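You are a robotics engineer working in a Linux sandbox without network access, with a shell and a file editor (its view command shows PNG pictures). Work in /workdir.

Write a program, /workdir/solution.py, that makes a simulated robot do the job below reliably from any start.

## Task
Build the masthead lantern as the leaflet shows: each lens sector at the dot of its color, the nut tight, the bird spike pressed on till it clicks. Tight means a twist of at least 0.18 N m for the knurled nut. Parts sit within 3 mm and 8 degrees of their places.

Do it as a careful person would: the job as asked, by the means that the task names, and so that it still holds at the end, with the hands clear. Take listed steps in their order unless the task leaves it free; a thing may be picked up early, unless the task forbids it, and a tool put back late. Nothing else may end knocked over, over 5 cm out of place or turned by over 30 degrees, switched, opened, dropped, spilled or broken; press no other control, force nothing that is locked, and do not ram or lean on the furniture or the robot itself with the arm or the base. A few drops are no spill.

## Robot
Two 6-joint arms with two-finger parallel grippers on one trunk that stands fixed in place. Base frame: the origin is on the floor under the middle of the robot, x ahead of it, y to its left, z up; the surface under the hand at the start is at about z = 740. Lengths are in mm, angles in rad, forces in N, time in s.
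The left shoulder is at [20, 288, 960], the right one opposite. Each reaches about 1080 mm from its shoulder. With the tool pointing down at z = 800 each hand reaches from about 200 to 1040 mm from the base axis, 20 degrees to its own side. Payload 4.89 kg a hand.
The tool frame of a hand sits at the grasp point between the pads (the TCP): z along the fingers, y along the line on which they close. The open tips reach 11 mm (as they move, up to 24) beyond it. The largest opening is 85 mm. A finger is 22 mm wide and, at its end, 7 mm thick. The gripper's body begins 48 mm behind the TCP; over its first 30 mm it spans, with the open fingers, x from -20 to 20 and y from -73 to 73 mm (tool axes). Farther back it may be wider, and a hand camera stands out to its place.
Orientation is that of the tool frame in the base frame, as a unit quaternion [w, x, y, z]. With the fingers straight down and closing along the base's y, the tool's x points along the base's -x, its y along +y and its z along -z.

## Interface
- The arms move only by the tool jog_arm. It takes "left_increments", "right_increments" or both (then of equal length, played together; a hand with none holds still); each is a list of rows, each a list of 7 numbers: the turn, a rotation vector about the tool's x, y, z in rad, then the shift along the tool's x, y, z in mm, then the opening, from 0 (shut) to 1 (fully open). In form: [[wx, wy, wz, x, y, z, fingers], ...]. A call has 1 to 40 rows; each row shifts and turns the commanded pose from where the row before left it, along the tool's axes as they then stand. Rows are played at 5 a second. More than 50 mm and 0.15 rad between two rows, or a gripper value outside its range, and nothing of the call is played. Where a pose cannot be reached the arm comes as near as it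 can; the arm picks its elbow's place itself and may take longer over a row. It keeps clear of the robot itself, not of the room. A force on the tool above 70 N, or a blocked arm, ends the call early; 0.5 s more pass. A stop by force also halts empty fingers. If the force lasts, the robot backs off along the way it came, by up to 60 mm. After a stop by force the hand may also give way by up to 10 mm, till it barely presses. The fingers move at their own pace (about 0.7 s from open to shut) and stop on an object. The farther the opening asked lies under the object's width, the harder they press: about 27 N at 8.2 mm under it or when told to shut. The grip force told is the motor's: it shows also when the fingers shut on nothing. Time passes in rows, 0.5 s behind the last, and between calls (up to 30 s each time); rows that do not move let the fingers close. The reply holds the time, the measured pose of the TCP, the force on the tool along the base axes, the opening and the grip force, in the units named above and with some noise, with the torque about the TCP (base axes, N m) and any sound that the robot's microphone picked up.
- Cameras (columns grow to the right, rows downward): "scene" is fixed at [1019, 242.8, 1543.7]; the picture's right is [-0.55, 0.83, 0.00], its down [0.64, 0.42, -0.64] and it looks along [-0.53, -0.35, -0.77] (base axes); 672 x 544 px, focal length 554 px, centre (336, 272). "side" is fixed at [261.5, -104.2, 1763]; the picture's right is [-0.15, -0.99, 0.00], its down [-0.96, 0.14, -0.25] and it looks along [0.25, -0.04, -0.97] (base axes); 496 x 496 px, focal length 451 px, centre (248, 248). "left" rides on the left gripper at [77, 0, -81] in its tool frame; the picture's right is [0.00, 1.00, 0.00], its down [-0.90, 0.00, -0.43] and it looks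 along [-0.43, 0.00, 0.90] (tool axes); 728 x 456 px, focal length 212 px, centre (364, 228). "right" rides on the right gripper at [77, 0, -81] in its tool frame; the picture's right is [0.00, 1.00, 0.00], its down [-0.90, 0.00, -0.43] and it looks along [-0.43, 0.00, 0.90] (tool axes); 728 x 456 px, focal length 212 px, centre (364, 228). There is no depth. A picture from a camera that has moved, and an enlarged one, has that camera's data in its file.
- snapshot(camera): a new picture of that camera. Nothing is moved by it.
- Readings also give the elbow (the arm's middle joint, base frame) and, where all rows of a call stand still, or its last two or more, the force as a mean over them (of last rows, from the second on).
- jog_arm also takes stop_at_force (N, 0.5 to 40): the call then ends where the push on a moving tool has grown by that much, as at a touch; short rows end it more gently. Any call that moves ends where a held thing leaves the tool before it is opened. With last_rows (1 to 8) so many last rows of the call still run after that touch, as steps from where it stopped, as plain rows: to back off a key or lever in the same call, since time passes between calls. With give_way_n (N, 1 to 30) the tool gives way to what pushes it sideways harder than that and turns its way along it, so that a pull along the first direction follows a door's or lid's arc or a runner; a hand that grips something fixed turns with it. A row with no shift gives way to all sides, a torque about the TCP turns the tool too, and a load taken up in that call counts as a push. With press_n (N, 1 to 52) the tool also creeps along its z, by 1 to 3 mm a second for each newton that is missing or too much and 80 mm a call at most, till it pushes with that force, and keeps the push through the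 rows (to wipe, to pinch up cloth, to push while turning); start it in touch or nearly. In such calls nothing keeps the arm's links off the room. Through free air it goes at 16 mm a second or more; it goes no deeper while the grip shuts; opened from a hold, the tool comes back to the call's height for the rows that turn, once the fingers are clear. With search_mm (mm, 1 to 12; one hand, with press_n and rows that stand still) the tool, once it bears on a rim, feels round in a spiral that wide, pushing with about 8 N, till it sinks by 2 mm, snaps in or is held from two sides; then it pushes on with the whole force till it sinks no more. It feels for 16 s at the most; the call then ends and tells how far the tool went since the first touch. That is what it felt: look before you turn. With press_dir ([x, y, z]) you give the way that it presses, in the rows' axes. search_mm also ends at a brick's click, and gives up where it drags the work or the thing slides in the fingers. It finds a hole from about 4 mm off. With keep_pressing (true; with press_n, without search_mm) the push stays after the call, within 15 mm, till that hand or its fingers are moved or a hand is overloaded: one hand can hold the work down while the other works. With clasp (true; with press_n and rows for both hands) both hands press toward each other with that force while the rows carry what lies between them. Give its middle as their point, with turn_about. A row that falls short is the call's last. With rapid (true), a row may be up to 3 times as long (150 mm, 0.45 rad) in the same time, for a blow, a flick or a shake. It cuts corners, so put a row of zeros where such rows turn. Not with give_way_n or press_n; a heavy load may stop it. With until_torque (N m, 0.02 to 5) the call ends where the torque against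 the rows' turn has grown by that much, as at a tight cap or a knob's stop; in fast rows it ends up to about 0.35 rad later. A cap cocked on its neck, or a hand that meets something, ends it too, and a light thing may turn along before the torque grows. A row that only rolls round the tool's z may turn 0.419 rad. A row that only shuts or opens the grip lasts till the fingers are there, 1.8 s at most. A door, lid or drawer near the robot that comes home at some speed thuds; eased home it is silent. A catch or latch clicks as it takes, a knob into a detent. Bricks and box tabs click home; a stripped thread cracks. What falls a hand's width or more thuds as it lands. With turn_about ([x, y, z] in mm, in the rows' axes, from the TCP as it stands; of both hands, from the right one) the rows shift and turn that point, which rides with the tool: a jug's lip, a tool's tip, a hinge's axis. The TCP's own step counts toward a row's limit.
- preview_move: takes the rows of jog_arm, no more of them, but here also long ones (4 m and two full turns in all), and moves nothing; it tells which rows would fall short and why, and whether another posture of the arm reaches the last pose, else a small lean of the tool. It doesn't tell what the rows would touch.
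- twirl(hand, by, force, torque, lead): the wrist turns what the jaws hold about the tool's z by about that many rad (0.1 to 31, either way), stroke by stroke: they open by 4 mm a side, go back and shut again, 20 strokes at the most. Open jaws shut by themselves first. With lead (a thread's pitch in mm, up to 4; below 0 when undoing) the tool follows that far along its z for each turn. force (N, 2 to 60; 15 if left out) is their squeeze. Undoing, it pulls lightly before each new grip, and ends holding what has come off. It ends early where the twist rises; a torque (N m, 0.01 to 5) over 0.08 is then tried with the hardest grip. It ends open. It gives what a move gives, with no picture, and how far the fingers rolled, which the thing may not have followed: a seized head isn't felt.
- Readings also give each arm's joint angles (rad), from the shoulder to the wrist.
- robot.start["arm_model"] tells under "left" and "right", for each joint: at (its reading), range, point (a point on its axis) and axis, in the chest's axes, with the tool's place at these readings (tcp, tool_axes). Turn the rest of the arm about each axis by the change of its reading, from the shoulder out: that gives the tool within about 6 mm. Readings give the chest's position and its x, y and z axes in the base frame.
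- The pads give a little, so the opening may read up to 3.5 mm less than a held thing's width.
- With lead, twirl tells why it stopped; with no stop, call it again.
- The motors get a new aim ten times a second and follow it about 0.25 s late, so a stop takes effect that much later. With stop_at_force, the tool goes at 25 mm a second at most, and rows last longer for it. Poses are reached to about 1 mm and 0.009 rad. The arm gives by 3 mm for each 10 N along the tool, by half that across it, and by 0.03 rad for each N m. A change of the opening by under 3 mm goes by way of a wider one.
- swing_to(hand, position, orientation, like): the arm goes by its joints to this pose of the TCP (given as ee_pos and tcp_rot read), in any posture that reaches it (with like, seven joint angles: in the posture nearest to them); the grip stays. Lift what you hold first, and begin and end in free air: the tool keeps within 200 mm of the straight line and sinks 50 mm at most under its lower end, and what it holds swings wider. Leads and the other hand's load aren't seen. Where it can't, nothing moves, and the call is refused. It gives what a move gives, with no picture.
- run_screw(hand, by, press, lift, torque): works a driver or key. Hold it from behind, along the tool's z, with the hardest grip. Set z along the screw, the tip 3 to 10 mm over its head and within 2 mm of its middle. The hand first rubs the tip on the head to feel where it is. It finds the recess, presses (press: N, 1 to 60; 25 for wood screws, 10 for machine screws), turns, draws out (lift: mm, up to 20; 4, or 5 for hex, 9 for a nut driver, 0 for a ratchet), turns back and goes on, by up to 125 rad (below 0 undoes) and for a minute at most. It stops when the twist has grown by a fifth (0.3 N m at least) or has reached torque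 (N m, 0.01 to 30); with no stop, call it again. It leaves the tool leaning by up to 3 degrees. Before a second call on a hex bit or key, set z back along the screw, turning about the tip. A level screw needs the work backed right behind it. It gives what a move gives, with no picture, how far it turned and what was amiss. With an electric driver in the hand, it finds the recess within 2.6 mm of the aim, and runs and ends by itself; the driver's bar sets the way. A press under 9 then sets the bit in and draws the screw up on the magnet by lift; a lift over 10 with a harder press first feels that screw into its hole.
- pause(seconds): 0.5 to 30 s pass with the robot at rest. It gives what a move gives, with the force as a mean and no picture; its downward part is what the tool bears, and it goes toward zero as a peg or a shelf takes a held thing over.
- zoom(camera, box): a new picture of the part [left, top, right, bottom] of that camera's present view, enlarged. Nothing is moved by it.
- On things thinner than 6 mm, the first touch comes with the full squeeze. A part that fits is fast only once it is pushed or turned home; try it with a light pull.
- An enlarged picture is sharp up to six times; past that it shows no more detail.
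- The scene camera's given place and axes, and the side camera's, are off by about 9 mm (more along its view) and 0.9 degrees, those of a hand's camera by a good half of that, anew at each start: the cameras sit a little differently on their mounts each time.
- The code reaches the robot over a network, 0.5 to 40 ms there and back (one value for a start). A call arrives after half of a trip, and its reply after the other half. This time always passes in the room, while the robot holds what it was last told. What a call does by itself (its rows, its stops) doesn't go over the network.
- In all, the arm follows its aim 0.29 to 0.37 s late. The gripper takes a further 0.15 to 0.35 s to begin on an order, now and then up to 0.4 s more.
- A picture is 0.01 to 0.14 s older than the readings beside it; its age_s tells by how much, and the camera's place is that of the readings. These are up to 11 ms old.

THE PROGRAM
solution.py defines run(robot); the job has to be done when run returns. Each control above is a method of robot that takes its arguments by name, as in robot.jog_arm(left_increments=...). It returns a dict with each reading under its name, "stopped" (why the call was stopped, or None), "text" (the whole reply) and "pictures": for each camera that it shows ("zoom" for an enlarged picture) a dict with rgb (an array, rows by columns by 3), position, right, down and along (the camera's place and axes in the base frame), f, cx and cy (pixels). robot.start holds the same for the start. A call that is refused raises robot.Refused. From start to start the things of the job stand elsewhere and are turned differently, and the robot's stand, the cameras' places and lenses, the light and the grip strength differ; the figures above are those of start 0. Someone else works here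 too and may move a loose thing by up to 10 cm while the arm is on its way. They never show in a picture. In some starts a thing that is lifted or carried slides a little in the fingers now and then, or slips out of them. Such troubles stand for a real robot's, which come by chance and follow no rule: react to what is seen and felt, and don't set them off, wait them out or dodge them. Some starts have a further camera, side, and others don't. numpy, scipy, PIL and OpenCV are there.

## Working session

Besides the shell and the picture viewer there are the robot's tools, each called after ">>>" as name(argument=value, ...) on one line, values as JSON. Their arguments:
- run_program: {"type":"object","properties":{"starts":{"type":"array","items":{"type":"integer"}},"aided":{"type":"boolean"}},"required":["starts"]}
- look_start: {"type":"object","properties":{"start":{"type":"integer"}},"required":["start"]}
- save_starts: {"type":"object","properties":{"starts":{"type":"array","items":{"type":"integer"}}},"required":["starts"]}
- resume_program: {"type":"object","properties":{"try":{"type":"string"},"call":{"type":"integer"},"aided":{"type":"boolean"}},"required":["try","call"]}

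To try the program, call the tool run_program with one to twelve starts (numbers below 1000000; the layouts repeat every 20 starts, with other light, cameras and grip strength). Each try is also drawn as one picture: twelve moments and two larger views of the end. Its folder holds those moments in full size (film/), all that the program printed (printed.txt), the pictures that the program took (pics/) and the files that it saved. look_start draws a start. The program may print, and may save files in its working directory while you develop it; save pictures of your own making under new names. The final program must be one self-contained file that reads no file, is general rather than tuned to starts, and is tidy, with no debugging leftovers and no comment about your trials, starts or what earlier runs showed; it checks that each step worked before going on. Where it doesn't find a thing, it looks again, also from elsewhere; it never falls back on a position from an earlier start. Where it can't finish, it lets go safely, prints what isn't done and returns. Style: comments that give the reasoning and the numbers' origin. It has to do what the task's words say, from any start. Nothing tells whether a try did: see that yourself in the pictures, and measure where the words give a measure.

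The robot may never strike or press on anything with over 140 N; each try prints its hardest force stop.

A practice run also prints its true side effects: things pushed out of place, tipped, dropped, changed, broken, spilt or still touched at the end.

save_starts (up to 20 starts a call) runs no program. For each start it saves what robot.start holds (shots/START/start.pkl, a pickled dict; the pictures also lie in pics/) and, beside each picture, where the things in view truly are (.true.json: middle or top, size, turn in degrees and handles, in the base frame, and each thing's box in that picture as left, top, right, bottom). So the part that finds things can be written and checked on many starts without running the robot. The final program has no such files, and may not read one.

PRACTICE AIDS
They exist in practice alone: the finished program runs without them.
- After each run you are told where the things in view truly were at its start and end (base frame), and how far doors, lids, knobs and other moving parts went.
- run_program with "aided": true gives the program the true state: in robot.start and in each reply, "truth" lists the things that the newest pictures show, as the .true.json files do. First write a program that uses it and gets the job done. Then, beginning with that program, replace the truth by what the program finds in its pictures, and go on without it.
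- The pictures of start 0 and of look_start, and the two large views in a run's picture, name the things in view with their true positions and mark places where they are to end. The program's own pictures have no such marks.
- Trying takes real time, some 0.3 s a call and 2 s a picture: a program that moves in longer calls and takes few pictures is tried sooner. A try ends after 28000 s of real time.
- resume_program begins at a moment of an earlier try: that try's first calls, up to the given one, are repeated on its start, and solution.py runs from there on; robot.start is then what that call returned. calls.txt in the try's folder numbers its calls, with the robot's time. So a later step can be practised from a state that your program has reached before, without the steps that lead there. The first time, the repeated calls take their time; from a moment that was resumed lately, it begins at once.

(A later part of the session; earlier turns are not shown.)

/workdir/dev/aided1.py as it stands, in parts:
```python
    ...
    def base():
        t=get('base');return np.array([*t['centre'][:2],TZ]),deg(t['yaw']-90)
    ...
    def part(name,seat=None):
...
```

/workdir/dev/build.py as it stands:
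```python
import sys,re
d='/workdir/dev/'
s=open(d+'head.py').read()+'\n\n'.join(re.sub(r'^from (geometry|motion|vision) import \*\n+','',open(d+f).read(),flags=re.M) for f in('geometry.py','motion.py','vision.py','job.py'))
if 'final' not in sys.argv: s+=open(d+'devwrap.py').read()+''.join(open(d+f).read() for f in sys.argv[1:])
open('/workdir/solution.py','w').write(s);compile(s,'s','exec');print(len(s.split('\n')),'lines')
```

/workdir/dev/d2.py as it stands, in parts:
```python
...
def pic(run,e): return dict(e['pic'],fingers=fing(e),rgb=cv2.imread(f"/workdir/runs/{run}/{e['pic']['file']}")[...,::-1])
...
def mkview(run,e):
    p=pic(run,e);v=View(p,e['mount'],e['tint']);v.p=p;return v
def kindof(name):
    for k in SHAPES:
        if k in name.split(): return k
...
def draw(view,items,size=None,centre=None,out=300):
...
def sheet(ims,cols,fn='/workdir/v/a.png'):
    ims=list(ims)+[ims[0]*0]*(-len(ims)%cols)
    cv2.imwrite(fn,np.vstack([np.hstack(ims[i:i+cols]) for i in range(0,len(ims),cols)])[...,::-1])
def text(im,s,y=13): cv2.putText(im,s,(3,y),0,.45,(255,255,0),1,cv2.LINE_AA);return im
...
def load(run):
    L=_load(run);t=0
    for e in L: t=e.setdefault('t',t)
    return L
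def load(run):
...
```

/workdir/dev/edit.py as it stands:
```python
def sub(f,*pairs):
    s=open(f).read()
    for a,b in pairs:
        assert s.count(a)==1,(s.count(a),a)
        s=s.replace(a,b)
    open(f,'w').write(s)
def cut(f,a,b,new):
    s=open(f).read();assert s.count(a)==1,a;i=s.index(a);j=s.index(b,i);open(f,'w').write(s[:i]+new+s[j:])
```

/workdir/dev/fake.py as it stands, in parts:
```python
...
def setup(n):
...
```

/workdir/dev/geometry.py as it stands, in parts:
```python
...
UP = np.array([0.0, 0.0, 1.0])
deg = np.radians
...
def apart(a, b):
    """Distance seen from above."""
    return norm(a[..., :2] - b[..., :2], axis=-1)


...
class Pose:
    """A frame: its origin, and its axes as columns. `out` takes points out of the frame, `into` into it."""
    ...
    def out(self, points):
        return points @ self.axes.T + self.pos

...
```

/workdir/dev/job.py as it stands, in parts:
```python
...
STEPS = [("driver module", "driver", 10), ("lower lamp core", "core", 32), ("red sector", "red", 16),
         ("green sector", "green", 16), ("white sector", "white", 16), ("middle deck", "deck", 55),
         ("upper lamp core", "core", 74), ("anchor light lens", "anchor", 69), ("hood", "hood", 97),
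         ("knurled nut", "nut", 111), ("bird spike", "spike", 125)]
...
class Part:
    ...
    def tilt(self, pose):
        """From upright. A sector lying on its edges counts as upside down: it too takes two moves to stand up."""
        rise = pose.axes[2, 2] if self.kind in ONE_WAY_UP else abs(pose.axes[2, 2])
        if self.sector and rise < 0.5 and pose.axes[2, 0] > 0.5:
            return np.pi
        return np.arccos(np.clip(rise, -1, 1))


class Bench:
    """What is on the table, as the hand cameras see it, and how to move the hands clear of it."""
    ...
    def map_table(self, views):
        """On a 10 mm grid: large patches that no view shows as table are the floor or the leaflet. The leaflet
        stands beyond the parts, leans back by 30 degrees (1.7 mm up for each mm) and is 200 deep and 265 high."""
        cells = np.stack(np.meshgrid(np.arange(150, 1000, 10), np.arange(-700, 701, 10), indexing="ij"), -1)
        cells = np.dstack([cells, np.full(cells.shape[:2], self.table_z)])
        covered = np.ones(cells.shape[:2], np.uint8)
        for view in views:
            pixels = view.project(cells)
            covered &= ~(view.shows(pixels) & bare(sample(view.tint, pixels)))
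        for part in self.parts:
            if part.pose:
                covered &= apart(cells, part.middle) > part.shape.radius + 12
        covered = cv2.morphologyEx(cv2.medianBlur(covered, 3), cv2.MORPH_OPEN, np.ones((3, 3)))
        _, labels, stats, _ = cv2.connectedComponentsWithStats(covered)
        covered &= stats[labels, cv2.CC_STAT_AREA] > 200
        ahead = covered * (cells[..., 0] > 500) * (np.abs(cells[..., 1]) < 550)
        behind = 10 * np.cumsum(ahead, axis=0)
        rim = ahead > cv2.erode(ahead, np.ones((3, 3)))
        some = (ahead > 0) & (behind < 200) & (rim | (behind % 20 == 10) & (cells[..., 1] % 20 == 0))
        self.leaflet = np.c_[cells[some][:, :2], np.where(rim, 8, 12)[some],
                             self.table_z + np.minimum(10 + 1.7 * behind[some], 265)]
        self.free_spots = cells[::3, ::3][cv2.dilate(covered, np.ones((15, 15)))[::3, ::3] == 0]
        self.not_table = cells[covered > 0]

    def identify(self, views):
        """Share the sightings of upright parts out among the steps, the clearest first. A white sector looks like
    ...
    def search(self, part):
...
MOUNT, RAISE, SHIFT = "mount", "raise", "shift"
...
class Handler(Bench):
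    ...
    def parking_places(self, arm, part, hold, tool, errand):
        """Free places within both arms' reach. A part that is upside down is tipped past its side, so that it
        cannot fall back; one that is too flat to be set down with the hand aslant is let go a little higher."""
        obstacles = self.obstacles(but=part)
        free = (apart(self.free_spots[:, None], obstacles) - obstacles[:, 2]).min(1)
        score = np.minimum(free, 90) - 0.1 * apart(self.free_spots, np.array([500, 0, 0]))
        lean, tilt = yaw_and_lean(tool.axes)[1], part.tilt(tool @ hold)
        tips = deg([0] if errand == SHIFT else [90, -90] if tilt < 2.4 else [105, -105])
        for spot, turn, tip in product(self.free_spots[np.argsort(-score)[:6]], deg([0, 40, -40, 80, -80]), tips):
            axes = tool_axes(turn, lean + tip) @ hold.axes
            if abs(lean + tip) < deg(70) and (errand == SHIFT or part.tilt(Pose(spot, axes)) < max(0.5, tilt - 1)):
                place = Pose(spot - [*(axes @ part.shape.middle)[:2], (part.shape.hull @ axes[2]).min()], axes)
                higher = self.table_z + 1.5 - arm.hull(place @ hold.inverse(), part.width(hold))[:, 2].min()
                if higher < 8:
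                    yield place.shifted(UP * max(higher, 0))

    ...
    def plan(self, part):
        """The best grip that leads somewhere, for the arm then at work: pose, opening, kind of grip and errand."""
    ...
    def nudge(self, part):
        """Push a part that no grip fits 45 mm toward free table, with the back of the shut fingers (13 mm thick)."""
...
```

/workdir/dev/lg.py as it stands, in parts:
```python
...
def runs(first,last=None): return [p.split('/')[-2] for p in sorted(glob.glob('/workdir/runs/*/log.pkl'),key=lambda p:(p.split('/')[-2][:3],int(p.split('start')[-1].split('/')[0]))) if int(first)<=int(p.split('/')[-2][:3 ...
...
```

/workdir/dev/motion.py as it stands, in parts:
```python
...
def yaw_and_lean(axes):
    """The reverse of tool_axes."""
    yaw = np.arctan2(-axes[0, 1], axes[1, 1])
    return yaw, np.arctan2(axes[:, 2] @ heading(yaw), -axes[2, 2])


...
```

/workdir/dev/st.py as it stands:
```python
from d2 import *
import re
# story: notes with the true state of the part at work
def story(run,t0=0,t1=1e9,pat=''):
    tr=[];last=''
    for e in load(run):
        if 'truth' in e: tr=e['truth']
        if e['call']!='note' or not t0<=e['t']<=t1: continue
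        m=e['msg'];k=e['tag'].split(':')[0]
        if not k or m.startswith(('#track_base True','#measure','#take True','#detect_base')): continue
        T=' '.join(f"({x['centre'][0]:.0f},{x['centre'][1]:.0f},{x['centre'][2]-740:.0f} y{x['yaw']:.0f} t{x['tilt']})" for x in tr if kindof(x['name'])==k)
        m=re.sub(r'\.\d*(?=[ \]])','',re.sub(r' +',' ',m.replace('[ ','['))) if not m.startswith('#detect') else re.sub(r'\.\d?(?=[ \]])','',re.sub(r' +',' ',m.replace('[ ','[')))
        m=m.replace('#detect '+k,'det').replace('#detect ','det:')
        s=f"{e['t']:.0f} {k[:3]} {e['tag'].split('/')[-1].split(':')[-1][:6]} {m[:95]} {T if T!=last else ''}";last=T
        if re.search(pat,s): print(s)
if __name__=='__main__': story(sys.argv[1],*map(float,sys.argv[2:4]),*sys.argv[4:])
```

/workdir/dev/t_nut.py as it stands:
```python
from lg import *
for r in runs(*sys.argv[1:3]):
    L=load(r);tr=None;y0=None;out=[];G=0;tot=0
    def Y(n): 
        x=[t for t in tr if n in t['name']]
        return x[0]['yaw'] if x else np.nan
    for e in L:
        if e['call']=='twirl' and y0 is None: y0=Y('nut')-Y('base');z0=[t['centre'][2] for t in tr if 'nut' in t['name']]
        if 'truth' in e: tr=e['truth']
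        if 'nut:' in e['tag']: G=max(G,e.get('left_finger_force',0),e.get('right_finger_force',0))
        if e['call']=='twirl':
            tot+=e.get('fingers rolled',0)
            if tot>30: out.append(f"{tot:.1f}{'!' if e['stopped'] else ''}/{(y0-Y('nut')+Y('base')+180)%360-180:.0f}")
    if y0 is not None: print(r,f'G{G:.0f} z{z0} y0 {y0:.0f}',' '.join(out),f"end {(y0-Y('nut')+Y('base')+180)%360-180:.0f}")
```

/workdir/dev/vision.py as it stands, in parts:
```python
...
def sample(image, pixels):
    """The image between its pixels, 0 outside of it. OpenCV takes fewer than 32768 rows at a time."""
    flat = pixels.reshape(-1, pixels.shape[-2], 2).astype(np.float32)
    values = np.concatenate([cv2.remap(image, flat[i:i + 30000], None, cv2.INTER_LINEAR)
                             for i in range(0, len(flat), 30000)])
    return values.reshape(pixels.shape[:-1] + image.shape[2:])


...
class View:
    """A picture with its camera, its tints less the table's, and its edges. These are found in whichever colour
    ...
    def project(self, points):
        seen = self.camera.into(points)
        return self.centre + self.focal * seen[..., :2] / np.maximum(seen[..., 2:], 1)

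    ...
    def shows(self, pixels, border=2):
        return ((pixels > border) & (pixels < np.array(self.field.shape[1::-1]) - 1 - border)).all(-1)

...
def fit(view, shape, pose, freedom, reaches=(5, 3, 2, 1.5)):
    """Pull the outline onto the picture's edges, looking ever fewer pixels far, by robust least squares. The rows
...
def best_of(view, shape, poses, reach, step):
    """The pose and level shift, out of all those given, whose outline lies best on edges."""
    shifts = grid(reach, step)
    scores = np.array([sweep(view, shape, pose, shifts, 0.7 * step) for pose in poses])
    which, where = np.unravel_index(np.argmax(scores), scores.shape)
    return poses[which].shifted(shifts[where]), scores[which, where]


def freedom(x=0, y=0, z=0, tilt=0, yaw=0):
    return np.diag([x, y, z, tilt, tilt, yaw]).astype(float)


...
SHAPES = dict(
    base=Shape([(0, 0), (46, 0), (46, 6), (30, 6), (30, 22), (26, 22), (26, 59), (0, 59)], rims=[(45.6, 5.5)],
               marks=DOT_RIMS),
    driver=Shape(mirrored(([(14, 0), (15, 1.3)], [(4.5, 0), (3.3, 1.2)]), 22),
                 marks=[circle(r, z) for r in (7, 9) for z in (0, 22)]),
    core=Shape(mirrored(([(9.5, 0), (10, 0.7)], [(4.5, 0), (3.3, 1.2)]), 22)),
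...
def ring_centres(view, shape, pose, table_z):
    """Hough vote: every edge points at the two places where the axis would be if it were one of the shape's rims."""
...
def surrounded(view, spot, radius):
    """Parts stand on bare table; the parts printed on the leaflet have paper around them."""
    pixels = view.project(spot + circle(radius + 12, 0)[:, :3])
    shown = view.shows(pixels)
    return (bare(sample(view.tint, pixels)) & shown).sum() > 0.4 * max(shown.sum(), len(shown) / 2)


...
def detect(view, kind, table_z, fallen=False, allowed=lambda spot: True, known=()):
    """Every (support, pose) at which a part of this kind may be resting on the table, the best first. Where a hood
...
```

>>> run_program(starts=[41,42,43,44,45,46,59], aided=true)

```text
start 41: the program ran to its end; ended at 884 s after 359 calls; force stops 0; side effects: none; picture: runs/035_start41/film.png
truly, at the start (base frame, mm): lantern base middle [554.0, 111.0, 807.0], turned -66.0 degrees; red lens sector middle [466.0, 214.0, 762.0], turned 172.0 degrees; green lens sector middle [394.0, -62.0, 762.0], turned 71.0 degrees; white lens sector middle [515.0, -84.0, 762.0], turned 61.0 degrees; driver module middle [422.0, 21.0, 751.0], turned 57.0 degrees; lamp core middle [525.0, -7.0, 751.0], turned -78.0 degrees; lamp core middle [363.0, -273.0, 751.0], turned -32.0 degrees; middle deck middle [454.0, 302.0, 749.0], turned 57.0 degrees; anchor light lens middle [552.0, -173.0, 756.0], turned 105.0 degrees; lantern hood middle [642.0, 333.0, 747.0], turned 97.0 degrees; knurled nut middle [680.0, -35.0, 746.0], turned -27.0 degrees; bird spike middle [679.0, 41.0, 766.0], turned -65.0 degrees; leaflet middle [849.0, 76.0, 873.0], turned -99.0 degrees
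truly, at the end (base frame, mm): lantern base middle [553.0, 111.0, 807.0], turned -66.0 degrees; red lens sector middle [550.0, 91.0, 778.0], turned -99.0 degrees; green lens sector middle [537.0, 121.0, 778.0], turned 148.0 degrees; white lens sector middle [570.0, 118.0, 778.0], turned 25.0 degrees; driver module middle [554.0, 111.0, 761.0], turned 50.0 degrees; lamp core middle [553.0, 111.0, 825.0], turned -71.0 degrees; lamp core middle [554.0, 111.0, 783.0], turned 10.0 degrees; middle deck middle [553.0, 111.0, 804.0], turned 43.0 degrees; anchor light lens middle [553.0, 111.0, 825.0], turned 129.0 degrees; lantern hood middle [553.0, 111.0, 844.0], turned 73.0 degrees; knurled nut middle [553.0, 111.0, 856.0], turned -97.0 degrees; bird spike middle [553.0, 111.0, 891.0], turned -55.0 degrees
t 884 cpu 116 pics 88

start 42: the program ran to its end; ended at 890 s after 371 calls; force stops 0; side effects: none; picture: runs/035_start42/film.png
truly, at the start (base frame, mm): lantern base middle [455.0, -189.0, 807.0], turned 160.0 degrees; red lens sector middle [247.0, -98.0, 762.0], turned 171.0 degrees; green lens sector middle [352.0, -190.0, 762.0], turned -2.0 degrees; white lens sector middle [343.0, -285.0, 762.0], turned -3.0 degrees; driver module middle [289.0, -149.0, 751.0], turned 2.0 degrees; lamp core middle [340.0, 191.0, 751.0], turned -22.0 degrees; lamp core middle [468.0, -276.0, 751.0], turned 99.0 degrees; middle deck middle [375.0, 90.0, 749.0], turned -135.0 degrees; anchor light lens middle [272.0, -285.0, 756.0], turned -126.0 degrees; lantern hood middle [599.0, 79.0, 747.0], turned 122.0 degrees; knurled nut middle [564.0, -255.0, 746.0], turned -127.0 degrees; bird spike middle [622.0, -319.0, 766.0], turned 9.0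 degrees; leaflet middle [760.0, -37.0, 873.0], turned -91.0 degrees
truly, at the end (base frame, mm): lantern base middle [455.0, -189.0, 807.0], turned 160.0 degrees; red lens sector middle [444.0, -173.0, 778.0], turned 127.0 degrees; green lens sector middle [474.0, -184.0, 778.0], turned 14.0 degrees; white lens sector middle [449.0, -206.0, 778.0], turned -110.0 degrees; driver module middle [455.0, -189.0, 761.0], turned 33.0 degrees; lamp core middle [455.0, -189.0, 783.0], turned -50.0 degrees; lamp core middle [455.0, -189.0, 825.0], turned 156.0 degrees; middle deck middle [455.0, -189.0, 804.0], turned -166.0 degrees; anchor light lens middle [455.0, -189.0, 825.0], turned -110.0 degrees; lantern hood middle [455.0, -189.0, 844.0], turned 96.0 degrees; knurled nut middle [455.0, -189.0, 856.0], turned 175.0 degrees; bird spike middle [455.0, -189.0, 891.0], turned 26.0 degrees
t 890 cpu 110 pics 88

start 43: the program ran to its end; ended at 911 s after 391 calls; force stops 0; side effects: none; picture: runs/035_start43/film.png
truly, at the start (base frame, mm): lantern base middle [571.0, 155.0, 807.0], turned 177.0 degrees; red lens sector middle [570.0, 253.0, 762.0], turned -36.0 degrees; green lens sector middle [457.0, -98.0, 762.0], turned -164.0 degrees; white lens sector middle [470.0, -167.0, 762.0], turned -127.0 degrees; driver module middle [728.0, 54.0, 751.0], turned -116.0 degrees; lamp core middle [411.0, 250.0, 751.0], turned 25.0 degrees; lamp core middle [623.0, -179.0, 751.0], turned 179.0 degrees; middle deck middle [456.0, 371.0, 749.0], turned 4.0 degrees; anchor light lens middle [565.0, -27.0, 756.0], turned 171.0 degrees; lantern hood middle [437.0, 170.0, 747.0], turned 97.0 degrees; knurled nut middle [530.0, 60.0, 746.0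], turned 21.0 degrees; bird spike middle [752.0, -119.0, 766.0], turned -117.0 degrees; leaflet middle [880.0, -26.0, 873.0], turned -89.0 degrees
truly, at the end (base frame, mm): lantern base middle [571.0, 154.0, 807.0], turned 178.0 degrees; red lens sector middle [555.0, 166.0, 778.0], turned 143.0 degrees; green lens sector middle [587.0, 164.0, 778.0], turned 31.0 degrees; white lens sector middle [570.0, 136.0, 778.0], turned -91.0 degrees; driver module middle [571.0, 154.0, 761.0], turned -95.0 degrees; lamp core middle [571.0, 154.0, 783.0], turned 20.0 degrees; lamp core middle [570.0, 154.0, 825.0], turned -158.0 degrees; middle deck middle [571.0, 154.0, 804.0], turned -28.0 degrees; anchor light lens middle [570.0, 154.0, 825.0], turned -178.0 degrees; lantern hood middle [570.0, 154.0, 844.0], turned 99.0 degrees; knurled nut middle [571.0, 154.0, 856.0], turned -7.0 degrees; bird spike middle [571.0, 154.0, 891.0], turned -77.0 degrees
t 911 cpu 118 pics 94

start 44: the program ran to its end; ended at 872 s after 357 calls; force stops 0; side effects: none; picture: runs/035_start44/film.png
truly, at the start (base frame, mm): lantern base middle [348.0, 14.0, 807.0], turned -26.0 degrees; red lens sector middle [300.0, 270.0, 762.0], turned -122.0 degrees; green lens sector middle [447.0, 42.0, 762.0], turned 67.0 degrees; white lens sector middle [391.0, -312.0, 762.0], turned 39.0 degrees; driver module middle [332.0, 191.0, 751.0], turned 51.0 degrees; lamp core middle [508.0, 21.0, 751.0], turned -54.0 degrees; lamp core middle [289.0, -186.0, 751.0], turned 132.0 degrees; middle deck middle [434.0, 294.0, 749.0], turned 12.0 degrees; anchor light lens middle [384.0, -204.0, 756.0], turned -138.0 degrees; lantern hood middle [528.0, 122.0,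 747.0], turned -40.0 degrees; knurled nut middle [550.0, -120.0, 746.0], turned -15.0 degrees; bird spike middle [414.0, -89.0, 766.0], turned 4.0 degrees; leaflet middle [703.0, -71.0, 873.0], turned -87.0 degrees
truly, at the end (base frame, mm): lantern base middle [348.0, 13.0, 807.0], turned -27.0 degrees; red lens sector middle [358.0, -4.0, 778.0], turned -61.0 degrees; green lens sector middle [329.0, 11.0, 778.0], turned -174.0 degrees; white lens sector middle [356.0, 29.0, 778.0], turned 63.0 degrees; driver module middle [349.0, 13.0, 761.0], turned 35.0 degrees; lamp core middle [349.0, 13.0, 783.0], turned -17.0 degrees; lamp core middle [348.0, 13.0, 825.0], turned 153.0 degrees; middle deck middle [348.0, 13.0, 804.0], turned -2.0 degrees; anchor light lens middle [348.0, 13.0, 825.0], turned -111.0 degrees; lantern hood middle [348.0, 13.0, 844.0], turned -22.0 degrees; knurled nut middle [348.0, 13.0, 856.0], turned -81.0 degrees; bird spike middle [348.0, 13.0, 891.0], turned 18.0 degrees
t 872 cpu 113 pics 88

start 45: the program ran to its end; ended at 686 s after 348 calls; force stops 0; side effects: none; picture: runs/035_start45/film.png
truly, at the start (base frame, mm): lantern base middle [508.0, -64.0, 807.0], turned -12.0 degrees; red lens sector middle [468.0, 103.0, 762.0], turned 67.0 degrees; green lens sector middle [536.0, -150.0, 762.0], turned 67.0 degrees; white lens sector middle [403.0, -370.0, 762.0], turned 144.0 degrees; driver module middle [641.0, -90.0, 751.0], turned 70.0 degrees; lamp core middle [649.0, 146.0, 751.0], turned -61.0 degrees; lamp core middle [635.0, 63.0, 751.0], turned -31.0 degrees; middle deck middle [568.0, 148.0, 749.0], turned 72.0 degrees; anchor light lens middle [677.0, -196.0, 756.0], turned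 55.0 degrees; lantern hood middle [388.0, 65.0, 747.0], turned 93.0 degrees; knurled nut middle [693.0, -30.0, 746.0], turned 54.0 degrees; bird spike middle [667.0, -302.0, 766.0], turned 109.0 degrees; leaflet middle [867.0, 79.0, 873.0], turned -102.0 degrees
truly, at the end (base frame, mm): lantern base middle [508.0, -64.0, 807.0], turned -12.0 degrees; red lens sector middle [521.0, -79.0, 778.0], turned -46.0 degrees; green lens sector middle [490.0, -73.0, 778.0], turned -157.0 degrees; white lens sector middle [512.0, -47.0, 778.0], turned 78.0 degrees; driver module middle [508.0, -64.0, 761.0], turned 70.0 degrees; lamp core middle [508.0, -64.0, 783.0], turned -76.0 degrees; lamp core middle [508.0, -64.0, 825.0], turned -35.0 degrees; middle deck middle [508.0, -64.0, 804.0], turned 60.0 degrees; anchor light lens middle [507.0, -64.0, 825.0], turned 71.0 degrees; lantern hood middle [388.0, 65.0, 747.0], turned 93.0 degrees; knurled nut middle [693.0, -30.0, 746.0], turned 54.0 degrees; bird spike middle [667.0, -302.0, 766.0], turned 109.0 degrees
t 686 cpu 136 pics 104

start 46: the program ran to its end; ended at 1043 s after 461 calls; force stops 0; side effects: none; picture: runs/035_start46/film.png
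truly, at the start (base frame, mm): lantern base middle [285.0, 187.0, 807.0], turned -145.0 degrees; red lens sector middle [480.0, 213.0, 762.0], turned 24.0 degrees; green lens sector middle [447.0, -95.0, 762.0], turned -114.0 degrees; white lens sector middle [397.0, -158.0, 762.0], turned 32.0 degrees; driver module middle [414.0, 14.0, 751.0], turned 12.0 degrees; lamp core middle [499.0, 295.0, 751.0], turned -1.0 degrees; lamp core middle [309.0, 89.0, 751.0], turned 28.0 degrees; middle deck middle [343.0, 365.0, 749.0], turned 114.0 degrees; anchor light lens middle [354.0, -50.0, 756.0], turned -100.0 degrees; lantern hood middle [575.0, 185.0, 747.0], turned 155.0 degrees; knurled nut middle [530.0, 58.0, 746.0], turned -138.0 degrees; bird spike middle [484.0, -139.0, 766.0], turned 58.0 degrees; leaflet middle [798.0, 205.0, 873.0], turned -93.0 degrees
truly, at the end (base frame, mm): lantern base middle [285.0, 187.0, 807.0], turned -145.0 degrees; red lens sector middle [266.0, 187.0, 778.0], turned -178.0 degrees; green lens sector middle [292.0, 206.0, 778.0], turned 69.0 degrees; white lens sector middle [296.0, 173.0, 778.0], turned -54.0 degrees; driver module middle [285.0, 188.0, 761.0], turned 36.0 degrees; lamp core middle [285.0, 187.0, 825.0], turned -8.0 degrees; lamp core middle [285.0, 188.0, 783.0], turned 31.0 degrees; middle deck middle [285.0, 187.0, 804.0], turned 110.0 degrees; anchor light lens middle [285.0, 188.0, 825.0], turned -77.0 degrees; lantern hood middle [285.0, 187.0, 844.0], turned 172.0 degrees; knurled nut middle [285.0, 187.0, 856.0], turned 152.0 degrees; bird spike middle [285.0, 187.0, 891.0], turned 79.0 degrees
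t 1043 cpu 115 pics 96

start 59: the program ran to its end; ended at 994 s after 437 calls; force stops 0; side effects: none; picture: runs/035_start59/film.png
truly, at the start (base frame, mm): lantern base middle [669.0, -20.0, 807.0], turned 124.0 degrees; red lens sector middle [454.0, 101.0, 762.0], turned 106.0 degrees; green lens sector middle [453.0, -207.0, 762.0], turned 88.0 degrees; white lens sector middle [542.0, -385.0, 762.0], turned -19.0 degrees; driver module middle [512.0, 272.0, 751.0], turned 100.0 degrees; lamp core middle [567.0, 57.0, 751.0], turned 150.0 degrees; lamp core middle [543.0, -26.0, 751.0], turned 79.0 degrees; middle deck middle [462.0, -75.0, 749.0], turned -128.0 degrees; anchor light lens middle [555.0, -257.0, 756.0], turned -27.0 degrees; lantern hood middle [541.0, 147.0, 747.0], turned -134.0 degrees; knurled nut middle [582.0, -145.0, 746.0], turned -153.0 degrees; bird spike middle [640.0, -136.0, 766.0], turned -76.0 degrees; leaflet middle [900.0, 39.0, 873.0], turned -86.0 degrees
truly, at the end (base frame, mm): lantern base middle [625.0, 12.0, 807.0], turned 122.0 degrees; red lens sector middle [625.0, 31.0, 778.0], turned 88.0 degrees; green lens sector middle [643.0, 4.0, 778.0], turned -25.0 degrees; white lens sector middle [610.0, 2.0, 778.0], turned -149.0 degrees; driver module middle [625.0, 12.0, 761.0], turned 72.0 degrees; lamp core middle [625.0, 12.0, 825.0], turned -139.0 degrees; lamp core middle [625.0, 12.0, 783.0], turned 87.0 degrees; middle deck middle [625.0, 12.0, 804.0], turned -128.0 degrees; anchor light lens middle [625.0, 12.0, 825.0], turned -7.0 degrees; lantern hood middle [625.0, 12.0, 844.0], turned -146.0 degrees; knurled nut middle [625.0, 12.0, 856.0], turned 130.0 degrees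; bird spike middle [625.0, 12.0, 891.0], turned -64.0 degrees
t 994 cpu 126 pics 98
```

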